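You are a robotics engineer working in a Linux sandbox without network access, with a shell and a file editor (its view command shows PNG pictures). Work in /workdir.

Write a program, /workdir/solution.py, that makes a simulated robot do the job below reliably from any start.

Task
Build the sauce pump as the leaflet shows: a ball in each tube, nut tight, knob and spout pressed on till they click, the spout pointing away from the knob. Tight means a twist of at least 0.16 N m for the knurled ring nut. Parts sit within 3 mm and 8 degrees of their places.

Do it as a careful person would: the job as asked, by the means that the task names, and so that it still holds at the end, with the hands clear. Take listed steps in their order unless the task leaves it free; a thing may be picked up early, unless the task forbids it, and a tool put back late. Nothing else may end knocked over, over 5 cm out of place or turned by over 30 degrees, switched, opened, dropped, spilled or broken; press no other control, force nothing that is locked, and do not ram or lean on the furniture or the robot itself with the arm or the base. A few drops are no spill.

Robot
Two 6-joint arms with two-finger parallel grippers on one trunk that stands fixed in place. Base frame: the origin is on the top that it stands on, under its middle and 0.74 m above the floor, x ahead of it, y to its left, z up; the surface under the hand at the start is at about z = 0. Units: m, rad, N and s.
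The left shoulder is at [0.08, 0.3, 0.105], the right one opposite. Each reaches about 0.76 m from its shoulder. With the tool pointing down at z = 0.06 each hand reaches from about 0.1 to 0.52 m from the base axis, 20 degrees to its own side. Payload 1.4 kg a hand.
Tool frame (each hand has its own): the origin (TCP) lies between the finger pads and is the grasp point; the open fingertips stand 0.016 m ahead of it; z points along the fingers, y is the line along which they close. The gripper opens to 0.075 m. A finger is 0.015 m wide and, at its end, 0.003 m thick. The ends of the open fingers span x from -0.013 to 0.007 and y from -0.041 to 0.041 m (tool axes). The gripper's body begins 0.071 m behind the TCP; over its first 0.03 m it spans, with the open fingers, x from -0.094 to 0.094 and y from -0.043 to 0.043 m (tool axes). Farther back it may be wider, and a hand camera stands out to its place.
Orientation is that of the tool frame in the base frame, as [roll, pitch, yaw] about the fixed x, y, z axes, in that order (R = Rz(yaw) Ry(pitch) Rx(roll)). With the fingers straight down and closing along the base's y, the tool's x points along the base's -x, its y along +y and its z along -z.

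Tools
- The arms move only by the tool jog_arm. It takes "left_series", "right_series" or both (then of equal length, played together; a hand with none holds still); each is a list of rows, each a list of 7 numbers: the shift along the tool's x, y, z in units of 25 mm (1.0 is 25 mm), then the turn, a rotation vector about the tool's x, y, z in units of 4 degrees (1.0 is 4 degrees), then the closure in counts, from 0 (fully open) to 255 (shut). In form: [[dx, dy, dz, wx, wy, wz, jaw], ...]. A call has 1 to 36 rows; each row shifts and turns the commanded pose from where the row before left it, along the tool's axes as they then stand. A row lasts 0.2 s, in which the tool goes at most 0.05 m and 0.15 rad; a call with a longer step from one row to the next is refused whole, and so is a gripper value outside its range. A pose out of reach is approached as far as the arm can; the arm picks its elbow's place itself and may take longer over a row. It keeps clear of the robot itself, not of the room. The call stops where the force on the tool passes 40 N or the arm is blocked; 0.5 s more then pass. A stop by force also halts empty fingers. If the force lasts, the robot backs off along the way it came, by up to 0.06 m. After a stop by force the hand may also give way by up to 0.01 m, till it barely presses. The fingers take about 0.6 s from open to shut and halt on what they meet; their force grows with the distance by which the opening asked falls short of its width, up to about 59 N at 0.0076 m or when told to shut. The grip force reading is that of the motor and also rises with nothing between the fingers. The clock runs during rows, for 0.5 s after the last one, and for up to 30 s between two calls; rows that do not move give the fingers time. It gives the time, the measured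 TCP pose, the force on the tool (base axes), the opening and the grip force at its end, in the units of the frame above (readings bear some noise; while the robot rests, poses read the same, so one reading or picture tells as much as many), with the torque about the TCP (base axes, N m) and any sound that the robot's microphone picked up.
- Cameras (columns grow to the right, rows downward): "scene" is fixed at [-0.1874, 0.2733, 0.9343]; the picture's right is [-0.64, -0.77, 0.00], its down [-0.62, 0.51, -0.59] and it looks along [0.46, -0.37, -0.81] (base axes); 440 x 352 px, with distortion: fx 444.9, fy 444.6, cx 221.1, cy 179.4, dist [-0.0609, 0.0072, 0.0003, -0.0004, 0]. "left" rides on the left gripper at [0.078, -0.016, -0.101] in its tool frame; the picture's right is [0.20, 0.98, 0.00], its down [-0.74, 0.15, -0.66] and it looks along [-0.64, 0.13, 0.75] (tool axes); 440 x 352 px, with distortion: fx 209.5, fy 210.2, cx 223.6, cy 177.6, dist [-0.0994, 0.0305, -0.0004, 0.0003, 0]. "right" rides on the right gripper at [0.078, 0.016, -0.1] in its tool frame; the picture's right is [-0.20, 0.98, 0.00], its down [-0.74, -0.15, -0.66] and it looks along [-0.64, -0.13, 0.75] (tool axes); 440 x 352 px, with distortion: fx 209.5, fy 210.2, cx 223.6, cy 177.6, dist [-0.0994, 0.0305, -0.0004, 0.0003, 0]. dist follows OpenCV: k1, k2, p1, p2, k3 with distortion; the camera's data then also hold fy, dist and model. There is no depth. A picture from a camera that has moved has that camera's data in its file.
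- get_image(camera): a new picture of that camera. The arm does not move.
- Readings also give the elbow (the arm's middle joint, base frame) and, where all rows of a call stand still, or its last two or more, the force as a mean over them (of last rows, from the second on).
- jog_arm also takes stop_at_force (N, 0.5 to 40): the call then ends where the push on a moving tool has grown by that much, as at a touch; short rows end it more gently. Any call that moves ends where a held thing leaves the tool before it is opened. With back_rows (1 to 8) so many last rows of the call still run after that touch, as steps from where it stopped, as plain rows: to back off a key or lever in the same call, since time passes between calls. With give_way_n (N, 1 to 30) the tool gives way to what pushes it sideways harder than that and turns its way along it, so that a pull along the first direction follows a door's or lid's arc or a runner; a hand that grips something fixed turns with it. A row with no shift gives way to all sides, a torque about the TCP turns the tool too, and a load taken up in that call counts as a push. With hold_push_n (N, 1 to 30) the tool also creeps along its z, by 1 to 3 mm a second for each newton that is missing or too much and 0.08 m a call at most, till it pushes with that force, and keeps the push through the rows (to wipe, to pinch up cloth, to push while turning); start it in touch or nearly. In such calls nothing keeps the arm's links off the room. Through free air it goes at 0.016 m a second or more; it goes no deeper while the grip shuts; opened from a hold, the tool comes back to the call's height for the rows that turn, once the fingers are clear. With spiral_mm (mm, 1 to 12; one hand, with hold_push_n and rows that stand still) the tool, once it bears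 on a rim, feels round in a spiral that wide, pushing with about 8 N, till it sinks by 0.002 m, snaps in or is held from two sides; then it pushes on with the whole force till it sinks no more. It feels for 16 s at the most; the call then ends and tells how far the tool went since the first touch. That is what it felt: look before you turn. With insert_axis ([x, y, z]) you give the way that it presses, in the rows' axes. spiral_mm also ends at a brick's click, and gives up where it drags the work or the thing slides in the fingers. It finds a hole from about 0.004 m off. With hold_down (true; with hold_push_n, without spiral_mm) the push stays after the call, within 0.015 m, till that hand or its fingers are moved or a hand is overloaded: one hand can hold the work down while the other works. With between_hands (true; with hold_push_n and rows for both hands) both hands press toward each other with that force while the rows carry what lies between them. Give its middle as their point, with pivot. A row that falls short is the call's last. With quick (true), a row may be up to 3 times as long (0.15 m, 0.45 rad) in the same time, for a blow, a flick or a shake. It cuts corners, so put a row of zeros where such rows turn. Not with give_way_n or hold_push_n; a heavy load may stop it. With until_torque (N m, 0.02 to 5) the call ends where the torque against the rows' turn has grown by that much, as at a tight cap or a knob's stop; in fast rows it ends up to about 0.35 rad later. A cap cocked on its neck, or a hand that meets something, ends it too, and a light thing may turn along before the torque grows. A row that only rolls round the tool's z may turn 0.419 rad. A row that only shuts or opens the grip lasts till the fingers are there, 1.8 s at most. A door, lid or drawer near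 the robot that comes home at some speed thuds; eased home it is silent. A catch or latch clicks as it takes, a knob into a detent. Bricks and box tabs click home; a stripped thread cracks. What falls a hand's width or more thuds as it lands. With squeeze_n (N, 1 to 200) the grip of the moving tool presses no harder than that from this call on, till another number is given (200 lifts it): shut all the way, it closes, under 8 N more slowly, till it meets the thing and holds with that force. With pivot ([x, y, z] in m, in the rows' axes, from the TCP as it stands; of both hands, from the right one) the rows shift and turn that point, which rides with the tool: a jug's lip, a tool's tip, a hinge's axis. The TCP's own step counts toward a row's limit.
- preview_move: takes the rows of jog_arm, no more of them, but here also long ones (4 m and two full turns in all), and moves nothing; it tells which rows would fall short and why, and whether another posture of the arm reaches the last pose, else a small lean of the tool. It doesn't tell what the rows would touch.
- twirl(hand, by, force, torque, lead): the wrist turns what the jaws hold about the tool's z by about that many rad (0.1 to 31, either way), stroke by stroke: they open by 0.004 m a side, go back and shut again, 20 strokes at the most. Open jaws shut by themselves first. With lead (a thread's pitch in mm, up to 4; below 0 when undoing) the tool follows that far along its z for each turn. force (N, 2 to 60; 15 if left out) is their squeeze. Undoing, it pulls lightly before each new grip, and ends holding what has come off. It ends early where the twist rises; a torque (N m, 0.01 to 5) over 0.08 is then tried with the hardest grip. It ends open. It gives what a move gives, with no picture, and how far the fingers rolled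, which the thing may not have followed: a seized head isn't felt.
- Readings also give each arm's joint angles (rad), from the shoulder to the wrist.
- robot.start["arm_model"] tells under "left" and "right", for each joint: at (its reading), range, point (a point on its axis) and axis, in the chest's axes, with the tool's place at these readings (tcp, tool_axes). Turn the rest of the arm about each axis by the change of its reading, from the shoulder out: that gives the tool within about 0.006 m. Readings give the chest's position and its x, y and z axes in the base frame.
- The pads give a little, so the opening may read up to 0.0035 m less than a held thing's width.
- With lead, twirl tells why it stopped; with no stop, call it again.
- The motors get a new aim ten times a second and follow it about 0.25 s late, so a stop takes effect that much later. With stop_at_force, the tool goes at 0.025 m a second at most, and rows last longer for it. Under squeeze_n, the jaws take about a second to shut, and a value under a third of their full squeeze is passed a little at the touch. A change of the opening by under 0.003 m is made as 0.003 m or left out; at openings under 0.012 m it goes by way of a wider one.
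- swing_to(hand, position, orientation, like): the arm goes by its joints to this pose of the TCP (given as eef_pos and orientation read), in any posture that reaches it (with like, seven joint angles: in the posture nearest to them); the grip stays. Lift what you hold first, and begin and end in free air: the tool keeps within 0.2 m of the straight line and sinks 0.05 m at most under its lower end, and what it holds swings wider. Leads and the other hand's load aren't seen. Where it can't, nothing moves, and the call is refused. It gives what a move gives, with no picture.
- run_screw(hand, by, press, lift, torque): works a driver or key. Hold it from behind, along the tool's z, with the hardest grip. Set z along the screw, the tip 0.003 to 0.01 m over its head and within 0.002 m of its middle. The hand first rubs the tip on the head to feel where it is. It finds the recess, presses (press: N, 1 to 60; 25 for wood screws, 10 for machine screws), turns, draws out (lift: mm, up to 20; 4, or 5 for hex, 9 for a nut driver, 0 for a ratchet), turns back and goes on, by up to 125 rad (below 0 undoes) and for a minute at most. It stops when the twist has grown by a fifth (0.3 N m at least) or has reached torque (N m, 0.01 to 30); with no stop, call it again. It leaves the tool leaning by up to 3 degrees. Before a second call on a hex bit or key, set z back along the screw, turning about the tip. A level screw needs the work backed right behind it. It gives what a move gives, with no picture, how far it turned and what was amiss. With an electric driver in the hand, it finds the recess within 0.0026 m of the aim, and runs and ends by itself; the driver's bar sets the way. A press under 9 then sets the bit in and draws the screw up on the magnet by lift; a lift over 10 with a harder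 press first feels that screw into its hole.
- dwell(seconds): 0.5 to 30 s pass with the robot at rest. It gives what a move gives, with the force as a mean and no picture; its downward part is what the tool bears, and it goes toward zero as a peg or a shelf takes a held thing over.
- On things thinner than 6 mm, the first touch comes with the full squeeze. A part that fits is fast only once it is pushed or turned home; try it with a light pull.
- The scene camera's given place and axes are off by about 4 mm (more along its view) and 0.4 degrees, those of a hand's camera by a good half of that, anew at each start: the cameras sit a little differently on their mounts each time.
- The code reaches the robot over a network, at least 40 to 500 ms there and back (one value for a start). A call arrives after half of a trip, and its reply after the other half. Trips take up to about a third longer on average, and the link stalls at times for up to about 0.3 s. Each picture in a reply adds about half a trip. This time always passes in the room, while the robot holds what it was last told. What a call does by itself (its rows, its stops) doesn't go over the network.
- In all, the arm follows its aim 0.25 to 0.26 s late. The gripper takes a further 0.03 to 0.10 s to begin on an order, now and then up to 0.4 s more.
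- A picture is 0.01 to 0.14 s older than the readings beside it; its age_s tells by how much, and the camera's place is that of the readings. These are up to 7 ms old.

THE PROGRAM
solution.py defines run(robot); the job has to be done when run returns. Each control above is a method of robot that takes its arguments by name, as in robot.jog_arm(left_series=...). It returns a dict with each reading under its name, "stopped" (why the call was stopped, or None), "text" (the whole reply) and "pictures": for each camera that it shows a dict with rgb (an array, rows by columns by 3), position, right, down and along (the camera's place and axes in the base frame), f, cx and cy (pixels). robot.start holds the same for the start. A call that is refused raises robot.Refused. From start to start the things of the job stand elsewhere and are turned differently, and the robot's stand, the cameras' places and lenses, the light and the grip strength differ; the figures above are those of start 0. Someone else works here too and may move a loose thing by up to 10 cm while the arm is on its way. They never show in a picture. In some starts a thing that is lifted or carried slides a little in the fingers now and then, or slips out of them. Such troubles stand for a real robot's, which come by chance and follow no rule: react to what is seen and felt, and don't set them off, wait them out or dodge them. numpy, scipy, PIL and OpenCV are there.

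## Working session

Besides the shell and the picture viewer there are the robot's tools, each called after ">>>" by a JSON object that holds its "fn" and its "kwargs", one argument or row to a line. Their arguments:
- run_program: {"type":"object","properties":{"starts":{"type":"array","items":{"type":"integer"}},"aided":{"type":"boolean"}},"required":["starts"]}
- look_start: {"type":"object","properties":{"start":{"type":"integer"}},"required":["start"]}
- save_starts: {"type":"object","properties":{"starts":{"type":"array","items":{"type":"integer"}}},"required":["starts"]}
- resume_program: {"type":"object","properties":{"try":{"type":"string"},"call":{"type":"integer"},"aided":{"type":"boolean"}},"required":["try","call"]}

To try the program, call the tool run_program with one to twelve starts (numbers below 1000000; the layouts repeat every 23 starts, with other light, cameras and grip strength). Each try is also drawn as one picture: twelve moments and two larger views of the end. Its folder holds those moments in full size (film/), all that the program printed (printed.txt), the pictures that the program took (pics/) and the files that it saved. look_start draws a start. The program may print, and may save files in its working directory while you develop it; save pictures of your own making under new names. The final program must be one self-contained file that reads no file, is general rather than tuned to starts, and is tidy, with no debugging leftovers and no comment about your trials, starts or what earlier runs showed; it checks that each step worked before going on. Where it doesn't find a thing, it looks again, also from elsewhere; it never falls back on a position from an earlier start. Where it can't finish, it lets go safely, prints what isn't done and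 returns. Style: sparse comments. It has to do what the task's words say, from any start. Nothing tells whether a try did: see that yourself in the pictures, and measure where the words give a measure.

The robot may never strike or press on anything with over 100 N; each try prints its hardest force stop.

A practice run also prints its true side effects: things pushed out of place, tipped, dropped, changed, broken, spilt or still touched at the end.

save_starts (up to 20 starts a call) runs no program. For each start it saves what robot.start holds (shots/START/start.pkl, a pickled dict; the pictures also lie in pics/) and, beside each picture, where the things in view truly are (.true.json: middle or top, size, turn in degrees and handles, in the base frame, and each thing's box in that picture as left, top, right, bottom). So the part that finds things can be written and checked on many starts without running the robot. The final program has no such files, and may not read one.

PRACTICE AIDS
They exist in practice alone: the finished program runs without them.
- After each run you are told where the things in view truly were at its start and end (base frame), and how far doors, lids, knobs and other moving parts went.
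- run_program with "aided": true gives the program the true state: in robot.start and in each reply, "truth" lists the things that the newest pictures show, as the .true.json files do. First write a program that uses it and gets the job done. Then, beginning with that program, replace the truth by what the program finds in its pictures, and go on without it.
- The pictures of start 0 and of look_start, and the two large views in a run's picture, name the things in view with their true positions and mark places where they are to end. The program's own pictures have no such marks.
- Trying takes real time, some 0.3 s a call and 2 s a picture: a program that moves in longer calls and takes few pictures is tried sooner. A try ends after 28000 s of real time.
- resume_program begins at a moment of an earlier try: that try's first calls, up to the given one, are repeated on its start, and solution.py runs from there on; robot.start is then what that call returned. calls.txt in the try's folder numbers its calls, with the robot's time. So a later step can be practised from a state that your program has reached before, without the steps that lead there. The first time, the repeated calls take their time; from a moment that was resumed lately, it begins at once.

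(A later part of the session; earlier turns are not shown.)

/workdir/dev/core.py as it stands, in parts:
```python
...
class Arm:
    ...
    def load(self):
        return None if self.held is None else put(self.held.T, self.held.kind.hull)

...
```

```bash
cd /workdir; dev/py - <<'E'
from sh import *
L=load('/workdir/runs/022_start11')
for n,(f,a,r) in enumerate(L):
    if f=='jog_arm' and n>12:
        g=lambda nm:([o for o in r['truth'] if o['name']==nm] or [None])[0]
        s,b,c=g('pump spout'),g('pump body'),g('sauce crock')
        if len(a['right_series'])!=9: print(n,len(a['right_series']),(np.array(s['centre'][:2])*1000).round(),round(s['foot_top_z'][0]*1000),s['yaw'],s['tilt'],'|',b and ((np.array(b['centre'][:2])*1000).round(),b['yaw'],b['tilt']),r['right_ft_force'],r['right_joint angles'][4:])
E
```

```text
19 10 [ 300. -149.] 134 -168.0 2 | (array([ 307., -118.]), -46.0, 0) [-0.8, -1.2, 3.4] [1.319, 0.426, 1.084]
20 17 [ 297. -153.] 128 -167.0 1 | (array([ 306., -120.]), -49.0, 0) [-1.4, -0.9, 2.3] [1.321, 0.482, 1.086]
21 17 [ 293. -150.] 122 -166.0 2 | (array([ 308., -112.]), -62.0, 0) [-5.5, 2.4, 2.6] [1.304, 0.475, 1.084]
22 10 [ 296. -150.] 138 -167.0 3 | (array([ 308., -112.]), -61.0, 0) [-1.4, 1.2, -4.2] [1.363, 0.457, 1.089]
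29 10 [ 299. -147.] 137 -168.0 3 | (array([ 308., -112.]), -61.0, 0) [1.1, 0.2, 2.9] [1.304, 0.433, 1.129]
30 17 [ 294. -149.] 135 -167.0 0 | (array([ 308., -112.]), -61.0, 0) [0.4, -0.2, 1.4] [1.335, 0.489, 1.115]
31 17 [ 292. -151.] 122 -165.0 1 | (array([ 307., -112.]), -61.0, 1) [-2.0, 2.2, -0.5] [1.306, 0.527, 1.108]
32 10 [ 296. -149.] 140 -167.0 2 | (array([ 308., -112.]), -60.0, 0) [-6.1, 2.1, -1.9] [1.353, 0.483, 1.126]
38 10 [ 299. -149.] 137 -168.0 3 | (array([ 308., -112.]), -60.0, 0) [-2.8, 1.7, 2.6] [1.307, 0.463, 1.147]
39 17 [ 298. -150.] 138 -167.0 1 | (array([ 308., -112.]), -60.0, 0) [-0.8, 0.2, 2.8] [1.33, 0.501, 1.147]
40 17 [ 297. -151.] 138 -167.0 1 | (array([ 308., -112.]), -60.0, 0) [-1.7, -0.1, 2.9] [1.337, 0.501, 1.14]
41 17 [ 291. -150.] 124 -165.0 2 | (array([ 307., -113.]), -61.0, 1) [-3.3, 3.4, -0.3] [1.318, 0.555, 1.131]
42 10 [ 297. -149.] 139 -167.0 1 | (array([ 308., -112.]), -61.0, 0) [-2.1, -0.5, -2.3] [1.356, 0.508, 1.138]
48 10 [ 299. -149.] 137 -168.0 3 | (array([ 309., -111.]), -60.0, 1) [-1.9, -0.3, 3.0] [1.318, 0.461, 1.145]
49 7 [ 297. -150.] 138 -167.0 1 | (array([ 308., -112.]), -60.0, 0) [-0.5, 1.1, 1.4] [1.337, 0.501, 1.143]
50 7 [ 297. -150.] 138 -167.0 1 | (array([ 308., -112.]), -60.0, 0) [0.2, -0.7, 3.5] [1.333, 0.51, 1.152]
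51 7 [ 297. -150.] 137 -167.0 1 | (array([ 308., -112.]), -60.0, 0) [-1.4, 0.7, 7.0] [1.333, 0.51, 1.148]
52 7 [ 297. -150.] 137 -168.0 1 | (array([ 308., -112.]), -60.0, 0) [-0.8, 1.5, 9.7] [1.33, 0.51, 1.152]
53 11 [ 297. -150.] 141 -167.0 1 | (array([ 308., -111.]), -60.0, 0) [-0.9, 0.2, -3.1] [1.353, 0.499, 1.15]
61 10 [ 298. -149.] 137 -168.0 3 | (array([ 309., -111.]), -60.0, 0) [3.2, -2.4, 3.6] [1.318, 0.466, 1.145]
62 17 [ 292. -151.] 126 -166.0 1 | (array([ 307., -113.]), -59.0, 2) [-5.8, 3.6, -1.7] [1.318, 0.552, 1.145]
63 17 [ 293. -150.] 121 -166.0 0 | (array([ 308., -112.]), -62.0, 0) [-4.6, 2.1, 0.9] [1.283, 0.529, 1.147]
64 10 [ 296. -149.] 139 -167.0 1 | (array([ 308., -112.]), -61.0, 0) [-2.0, 0.8, -2.3] [1.349, 0.511, 1.152]
70 10 [ 298. -149.] 137 -168.0 3 | (array([ 308., -112.]), -61.0, 0) [-1.4, 1.1, 1.9] [1.312, 0.48, 1.152]
71 17 [ 296. -151.] 137 -167.0 1 | (array([ 308., -112.]), -61.0, 0) [-2.0, 2.0, 2.4] [1.335, 0.52, 1.145]
72 17 [ 293. -150.] 125 -166.0 1 | (array([ 308., -112.]), -61.0, 1) [-0.9, 1.4, -1.7] [1.309, 0.557, 1.152]
73 17 [ 293. -150.] 121 -166.0 0 | (array([ 308., -112.]), -61.0, 0) [-3.2, 1.8, -0.2] [1.283, 0.536, 1.143]
74 10 [ 296. -149.] 140 -167.0 1 | (array([ 308., -112.]), -61.0, 0) [0.7, -0.1, -2.3] [1.353, 0.518, 1.154]
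82 10 [ 299. -148.] 137 -168.0 3 | (array([ 308., -112.]), -61.0, 0) [-0.3, 0.3, 3.1] [1.293, 0.473, 1.173]
83 17 [ 298. -150.] 138 -167.0 0 | (array([ 308., -112.]), -61.0, 0) [2.2, -0.9, 2.7] [1.326, 0.52, 1.166]
84 17 [ 296. -150.] 137 -167.0 1 | (array([ 308., -112.]), -61.0, 0) [-3.4, 0.2, 1.7] [1.326, 0.529, 1.164]
85 17 [ 294. -149.] 135 -167.0 0 | (array([ 308., -112.]), -61.0, 0) [-4.0, 1.5, 1.2] [1.319, 0.525, 1.164]
86 10 [ 298. -149.] 141 -168.0 0 | (array([ 308., -112.]), -61.0, 0) [-2.9, 1.3, -3.4] [1.339, 0.515, 1.173]
```

```bash
cd /workdir && wc -l src/* && cat src/10_geometry.py src/20_shapes.py src/30_parts.py
```

```text
   114 src/10_geometry.py
   101 src/20_shapes.py
   129 src/30_parts.py
   265 src/40_arm.py
   268 src/50_view.py
   181 src/60_belief.py
   153 src/70_room.py
   385 src/80_find.py
   379 src/85_hands.py
   275 src/90_job.py
  2250 total
"""Builds the sauce pump.

The hand cameras fit the outlines of the parts. One Kalman filter holds the parts' places together with the
errors of the arms, so every picture also calibrates the arm that took it. Lengths are in m, shapes in mm.
"""
import contextlib
import functools

import cv2
import numpy as np
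from scipy.linalg import block_diag
from scipy.sparse.csgraph import dijkstra
from scipy.spatial import ConvexHull, cKDTree
from scipy.spatial.transform import Rotation

cv2.setNumThreads(1)
RANDOM = np.random.default_rng(0)
UP = np.array([0.0, 0.0, 1.0])


class Trouble(Exception):
    """A step went wrong in a way that a new attempt may mend."""


# ---------------------------------------------------------------- geometry

def size(v):
    return np.sqrt((np.asarray(v) ** 2).sum(-1))


def unit(v):
    return v / np.maximum(size(v), 1e-12)[..., None]


def pose(p=(0, 0, 0), R=np.eye(3)):
    p, R = np.asarray(p, float), np.asarray(R, float)
    T = np.zeros(np.broadcast_shapes(p.shape[:-1], R.shape[:-2]) + (4, 4))
    T[..., :3, :3], T[..., :3, 3], T[..., 3, 3] = R, p, 1
    return T


def shift(x=0.0, y=0.0, z=0.0):
    return pose(np.stack(np.broadcast_arrays(x, y, z), -1))


def about(axis, angle):
    T = np.zeros(np.shape(angle) + (4, 4))
    i, j = (axis + 1) % 3, (axis + 2) % 3
    T[..., axis, axis] = T[..., 3, 3] = 1
    T[..., i, i] = T[..., j, j] = np.cos(angle)
    T[..., j, i] = np.sin(angle)
    T[..., i, j] = -T[..., j, i]
    return T


def inv(T):
    R = np.swapaxes(T[..., :3, :3], -1, -2)
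    return pose(-(R @ T[..., :3, 3:])[..., 0], R)


def put(T, P):
    """Points P (one, or rows of them) carried by the poses T."""
    if np.ndim(P) == 1:
        return T[..., :3, :3] @ P + T[..., :3, 3]
    return P @ np.swapaxes(T[..., :3, :3], -1, -2) + T[..., None, :3, 3]


def rotation(v):
    return Rotation.from_rotvec(np.reshape(v, (-1, 3))).as_matrix().reshape(np.shape(v) + (3,))


def nudge(T, x):
    """T shifted by x[:3] and turned about its own origin by x[3:]."""
    return pose(T[..., :3, 3] + x[..., :3], rotation(x[..., 3:]) @ T[..., :3, :3])


def gap(A, B):
    """The nudge that takes A to B."""
    R = B[..., :3, :3] @ np.swapaxes(A[..., :3, :3], -1, -2)
    turn = Rotation.from_matrix(R.reshape(-1, 3, 3)).as_rotvec().reshape(R.shape[:-1])
    return np.concatenate([B[..., :3, 3] - A[..., :3, 3], turn], -1)


def lever(r):
    """Takes a nudge about one point to the same motion about a point r farther on."""
    G = np.eye(6)
    G[:3, 3:] = np.cross(np.eye(3), r).T
    return G


def grid(*axes):
    return np.stack(np.meshgrid(*axes, indexing="ij"), -1).reshape(-1, len(axes))


def all_round(n):
    return np.arange(n) * 2 * np.pi / n


def globe(n):
    z, a = np.linspace(1, -1, 2 * n + 1)[1::2], np.arange(n) * np.pi * (3 - np.sqrt(5))
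    return np.c_[np.sqrt(1 - z * z) * np.cos(a), np.sqrt(1 - z * z) * np.sin(a), z]


def yaw(T):
    return np.arctan2(T[..., 1, 0], T[..., 0, 0])


def lean(T):
    return np.arccos(np.clip(T[..., 2, 2], -1, 1))


DIRECTIONS = globe(110)


# ---------------------------------------------------------------- shapes

def circle(r, z, x=0.0, y=0.0, n=32):
    return np.c_[x + r * np.cos(all_round(n)), y + r * np.sin(all_round(n)), np.full(n, z)]


def lathe(profile, x=0.0, y=0.0, n=32):
    return np.array([circle(max(r, 1e-3), z, x, y, n) for r, z in profile])


def rounded(hx, hy, r, z):
    a = np.concatenate([np.linspace(k, k + 1, 6) for k in range(4)]) * np.pi / 2
    sx, sy = np.repeat([1, -1, -1, 1], 6), np.repeat([1, 1, -1, -1], 6)
    return np.c_[sx * (hx - r) + r * np.cos(a), sy * (hy - r) + r * np.sin(a), np.full(24, z)]


def capped(rings):
    ends = [ring.mean(0) + (ring - ring.mean(0)) * 1e-4 for ring in (rings[0], rings[-1])]
    return np.array([ends[0], *rings, ends[1]])


def block(lo, hi):
    ring = np.array([[hi[0], hi[1]], [lo[0], hi[1]], [lo[0], lo[1]], [hi[0], lo[1]]], float)
    return capped([np.c_[ring, np.full(4, z)] for z in (lo[2], hi[2])])


def pipe(path, r, n=16):
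    """Rings round a path that lies in the x-z plane."""
    leg = unit(np.diff(path, axis=0))
    along = unit(np.vstack([leg[:1], leg[:-1] + leg[1:], leg[-1:]]))
    ring = circle(r, 0, n=n)
    return np.array([[x, 0, z] + np.outer(ring[:, 0], [tz, 0, -tx]) + np.outer(ring[:, 1], [0, 1, 0])
                     for (x, z), (tx, tz) in zip(path, along)])


def bent(corners, fillets):
    corners, t = np.array(corners, float), np.linspace(0, 1, 5)[:, None]
    bends = [(1 - t) ** 2 * (b + unit(a - b) * k) + 2 * t * (1 - t) * b + t * t * (b + unit(c - b) * k)
             for a, b, c, k in zip(corners, corners[1:], corners[2:], fillets)]
    return np.vstack([corners[:1], *bends, corners[-1:]])


def spread(a, b, step):
    """For each line from a to b, points about a step apart, and the line that each belongs to."""
    count = np.maximum(np.round(size(b - a) / step), 1).astype(int)
    i = np.repeat(np.arange(len(a)), count)
    part = (np.arange(len(i)) - np.repeat(np.cumsum(count) - count, count) + 0.5) / count[i]
    return a[i] + (b - a)[i] * part[:, None], i, (size(b - a) / count)[i]


def thinned(P, step):
    return P[np.unique(np.round(P / step).astype(int), axis=0, return_index=True)[1]]


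class Shape:
    """Skins stretched over rings, with the edges that a camera can see of them."""

    def __init__(self, skins, layer="fine", step=2.5):
        self.layer, lines, faces = layer, [], []
        for g in skins:
            h = np.roll(g, -1, 1)
            n = unit(np.cross(h[1:] - g[:-1], g[1:] - h[:-1]))
            wide = size(h - g) > 0.05
            lines.append([v[wide[1:-1]] for v in (g[1:-1], h[1:-1], n[:-1], n[1:])])
            lines.append([v[wide[1:] & wide[:-1]] for v in (g[:-1], g[1:], n, np.roll(n, 1, 1))])
            faces += [np.stack(t, 2).reshape(-1, 3, 3) for t in ((g[:-1], h[:-1], h[1:]), (g[:-1], h[1:], g[1:]))]
        a, b, n1, n2 = (np.vstack(v) for v in zip(*lines))
        folded = (n1 * n2).sum(1) < 0.99999
        a, b, n1, n2 = a[folded], b[folded], n1[folded], n2[folded]
        self.P, i, self.length = spread(a / 1000, b / 1000, step / 1000)
        self.tangent, self.n1, self.n2 = unit(b - a)[i], n1[i], n2[i]
        self.sharp = ((self.n1 * self.n2).sum(1) < 0.8) & (layer != "filled")
        faces = np.vstack(faces) / 1000
        n = np.cross(faces[:, 1] - faces[:, 0], faces[:, 2] - faces[:, 0])
        self.faces, self.normals, self.areas = (v[size(n) > 1e-7] for v in (faces, unit(n), size(n) / 2))
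        self.middle = (self.P.min(0) + self.P.max(0)) / 2
        self.radius = size(self.P - self.middle).max()

    def surface(self, n):
        """Points strewn evenly over the shape, with their normals."""
        i = RANDOM.choice(len(self.faces), n, p=self.areas / self.areas.sum())
        return (RANDOM.dirichlet(np.ones(3), n)[..., None] * self.faces[i]).sum(1), self.normals[i]

    def hides(self, eye, P, slack=0.0015):
        """Which of the points P the shape hides from the eye, all in the shape's frame."""
        rays = P - eye
        far = size(rays)
        near = size(np.cross(rays, self.middle - eye)) < self.radius * far
        hidden = np.zeros(len(P), bool)
        if near.any():
            faces = self.faces[((eye - self.faces[:, 0]) * self.normals).sum(1) > 1e-5] - eye
            w = np.linalg.inv(faces).transpose(2, 0, 1).astype(np.float32) @ rays[near].T.astype(np.float32)
            hidden[near] = ((w.min(0) >= 0) & (w.sum(0) > 1 + slack / far[near])).any(0)
        return hidden

    def edges(self, eye):
        front1, front2 = (((eye - self.P) * n).sum(1) > 0 for n in (self.n1, self.n2))
        i = np.flatnonzero((front1 != front2) | (self.sharp & front1))
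        return i[~self.hides(eye, self.P[i])]


# ---------------------------------------------------------------- the parts

BIG_TUBE, SMALL_TUBE, TUBE_TOP = -0.0309, 0.0343, 0.130
CROCK_TOP, CROCK_FLOOR = 0.110, 0.008
PEGS = np.array([(-90, 35, 9.3, 27), (-25, 35, 10.5, 27), (-95, -40, 6, 16), (-45, -40, 6, 16), (15, -40, 5, 17),
                 (80, -40, 5, 17)])


def crock_skins():
    profile = ((2, 0), (0, 2), (0, 108.2), (0.7, 109.4), (2, 110), (3.9, 110), (5.2, 109.4), (5.9, 108.2), (5.9, 6))
    return [np.array([rounded(75 - i, 50 - i, 15 - i, z) for i, z in profile])]


def body_skins():
    big, small = BIG_TUBE * 1000, SMALL_TUBE * 1000
    a, b = np.linspace(1.525, 2 * np.pi - 1.525, 18), np.linspace(-1.525, 1.525, 14)
    foot = np.c_[np.r_[big + 20 * np.cos(a), small + 17 * np.cos(b)], np.r_[20 * np.sin(a), 17 * np.sin(b)]]
    return [capped([np.c_[foot, np.full(32, z)] for z in (0, 15)]),
            lathe([(18, 15), (18, 130), (14.8, 130), (14.8, 15)], big),
            lathe([(10.9, 15), (10.9, 130), (7.8, 130), (7.8, 15)], small)]


def lid_skins():
    return [block((-76, -51, 0), (76, 51, 2)), block((-40, 48.6, 2), (40, 51, 17)),
            block((-40, -51, 2), (40, -48.6, 17)),
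            lathe([(20, 2), (19, 2), (19, 0)], -30), lathe([(13.2, 2), (12.2, 2), (12.2, 0)], 35)]


def spout_skins():
    path = bent([(0, 36.6), (0, 61.2), (57.5, 69.2), (69.9, 50.8)], (13.2, 9.5))
    tip = path[-1] + unit(path[-1] - path[-2]) * 9.8
    return [lathe([(11.2, 8), (12.4, 0), (15, 0), (15, 29.8), (5.4, 36.6), (5.4, 36.7)]), pipe(path, 5.4),
            capped(pipe(np.array([path[-1], tip]), 6))]


def leaflet_skins():
    return [put(shift(0, -96, 4.7) @ about(0, np.radians(60)), block((-210, 0, -3), (210, 301.4, 0)))]


def board_skins():
    pegs = [lathe([(r, 10), (r, z), (0, z)], x, y, 16) for x, y, r, z in PEGS]
    return [block((-125, -70, 0), (125, 70, 10))] + pegs


class Kind:
    """What is known of a sort of part. Its origin is at its foot and its z points up when it stands.

    rests: the ways it may lie, as (axis, degrees about it, spread in rad).
    """

    def __init__(self, name, skins, colour, rests, holds=(), mass=0.01, squeeze=0, lathed=False, flips=False, least=0.3,
                 layer="fine"):
        self.name, self.colour, self.holds, self.mass, self.squeeze = name, colour, holds, mass, squeeze
        self.lathed, self.flips, self.least = lathed, flips, least
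        self.shape = Shape(skins, layer)
        self.rests = np.array([about(axis, np.radians(angle)) for axis, angle, _ in rests])
        self.wobble = np.array([rest[2] for rest in rests])
        step = float(np.clip(self.shape.radius / 20, 0.002, 0.01))
        strewn = self.shape.surface(int(4 * self.shape.areas.sum() / step ** 2))[0]
        self.points = np.vstack([thinned(self.shape.P, 0.002), thinned(strewn, step)])
        self.hull = thinned(self.points, max(0.008, self.shape.radius / 8))
        self.corners = self.points[np.unique((self.points @ DIRECTIONS.T).argmax(0))]

    @functools.cache
    def aspect(self, direction):
        """Samples as seen from a direction: edges, points a little along them, the surface and a halo round it."""
        shape = self.shape
        eye = shape.middle + DIRECTIONS[direction] * (0.3 + shape.radius)
        i, face = RANDOM.permutation(shape.edges(eye)), shape.surface(300)[0]
        halo = shape.P[np.resize(i, 400)]
        halo = halo + unit(np.cross(halo - eye, RANDOM.normal(size=(400, 3)))) * (0.004 + 0.06 * shape.radius)
        beside = [~shape.hides(eye, 2 * (halo + k * (shape.P[np.resize(i, 400)] - halo)) - eye) for k in (0, 0.7)]
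        groups = (shape.P[i], shape.P[i] + shape.tangent[i] * 0.001, face[~shape.hides(eye, face)], halo[np.all(beside, 0)])
        return np.float32([np.resize(group, (48, 3)) for group in groups])


class Hold:
    """A place to grip: the fingers close across the z of its frame, or only along its y if it is flat.

    They may reach `below` under its origin; `deepest` is how far up the pads it may come.
    """

    def __init__(self, frame, width, below, deepest=0.0, cost=0.0, flat=False):
        self.frame, self.cost, self.flat = pose(frame[:3, 3] / 1000, frame[:3, :3]), cost, flat
        self.width, self.below, self.deepest = width / 1000, below / 1000, deepest / 1000


STANDING, LYING, LEANING, HEAD_DOWN = (0, 0, 0), (0, 90, 0.1), (0, 40, 0.15), (0, 180, 0)
CROCK = Kind("crock", crock_skins(), "tan", [STANDING])
BOARD = Kind("board", board_skins(), "tan", [STANDING], least=0.45)
LEAFLET = Kind("leaflet", leaflet_skins(), "white", [STANDING], least=0.7)
BODY = Kind("body", body_skins(), "steel", [STANDING, LYING, (0, -90, 0.1)], mass=0.2, squeeze=200,
            holds=[Hold(shift(x, 0, z), width, 30, cost=(x > 0) / 2 + (z < 118))
                   for x, width in ((-30.9, 36), (34.3, 21.8)) for z in (118, 70)])
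LID = Kind("lid", lid_skins(), "steel", [STANDING], mass=0.12, squeeze=200,
           holds=[Hold(shift(x, y, 11), 2.4, 7.5, cost=abs(x) / 50, flat=True) for x in (-15, 0, 15) for y in (-49.8, 49.8)])
SPOUT = Kind("spout", spout_skins(), "steel", [(0, 100, 0.15), (0, -100, 0.15), (1, 42, 0.1)], mass=0.06, squeeze=200,
             least=0.25, holds=[Hold(shift(z=17), 30, 17, 2), Hold(shift(20, 0, 64) @ about(1, 1.43), 10.8, 99, 4, 1.5)])
SPRING = Kind("spring", [lathe([(0, 0), (12.5, 0), (12.5, 50), (0, 50)])], "steel", [STANDING, LYING], lathed=True,
              flips=True, squeeze=25, least=0.25, layer="filled", holds=[Hold(shift(z=40), 26, 12, 2)])
BALL = Kind("ball", [lathe([(0, 0)] + [(5.6 * np.sin(t), 7 - 5.6 * np.cos(t)) for t in np.linspace(0.6, np.pi, 11)], n=24)],
            "steel", [STANDING], lathed=True, squeeze=20, least=0.25, layer="matte", holds=[Hold(shift(z=6.4), 12.8, 6.4)])
PLUNGER = Kind("plunger", [lathe([(0, 0), (14.1, 0), (14.1, 15.5), (6, 15.5), (6, 113.5), (4.5, 115), (0, 115)])],
               "steel", [STANDING, LYING], lathed=True, mass=0.08, squeeze=200,
               holds=[Hold(shift(z=102), 12, 30), Hold(shift(z=85), 12, 10, cost=0.5)])
NUT = Kind("nut", [lathe([(0, 0), (23.9, 0), (23.9, 22.2), (22.1, 24), (6.4, 24), (6.4, 14)])], "steel", [STANDING],
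           lathed=True, mass=0.06, squeeze=40, holds=[Hold(shift(z=13), 47.8, 12)])
COLLAR = Kind("collar", [lathe([(7.1, 6.5), (7.1, 0), (12.8, 0), (12.8, 13), (7.1, 13), (7.1, 6.5)])], "white",
              [STANDING, LEANING, LYING], lathed=True, flips=True, squeeze=20, holds=[Hold(shift(z=7.5), 25.6, 6.5)])
KNOB = Kind("knob", [lathe([(0, 0), (11.2, 0), (11.2, 15), (20.2, 17), (20.2, 25), (15.6, 32), (0, 32)])], "red",
            [STANDING, (0, 60, 0.2), HEAD_DOWN], lathed=True, squeeze=200, holds=[Hold(shift(z=21), 40.4, 18, 2)])


class Thing:
    """A part in the room. While a hand holds it, T is its pose in the tool frame."""

    def __init__(self, kind, T):
        self.kind, self.T, self.hand = kind, T, None
        self.missed_in = None  # the first view that showed its place empty
        self.blind_spots = []  # where a camera has wrongly missed it

    def where(self):
        return self.T if self.hand is None else self.hand.tool() @ self.T

    def miss(self, view):
        if not any(size(view.T[:3, 3] - eye) < 0.06 for eye in self.blind_spots):
            self.missed_in = self.missed_in or view
```

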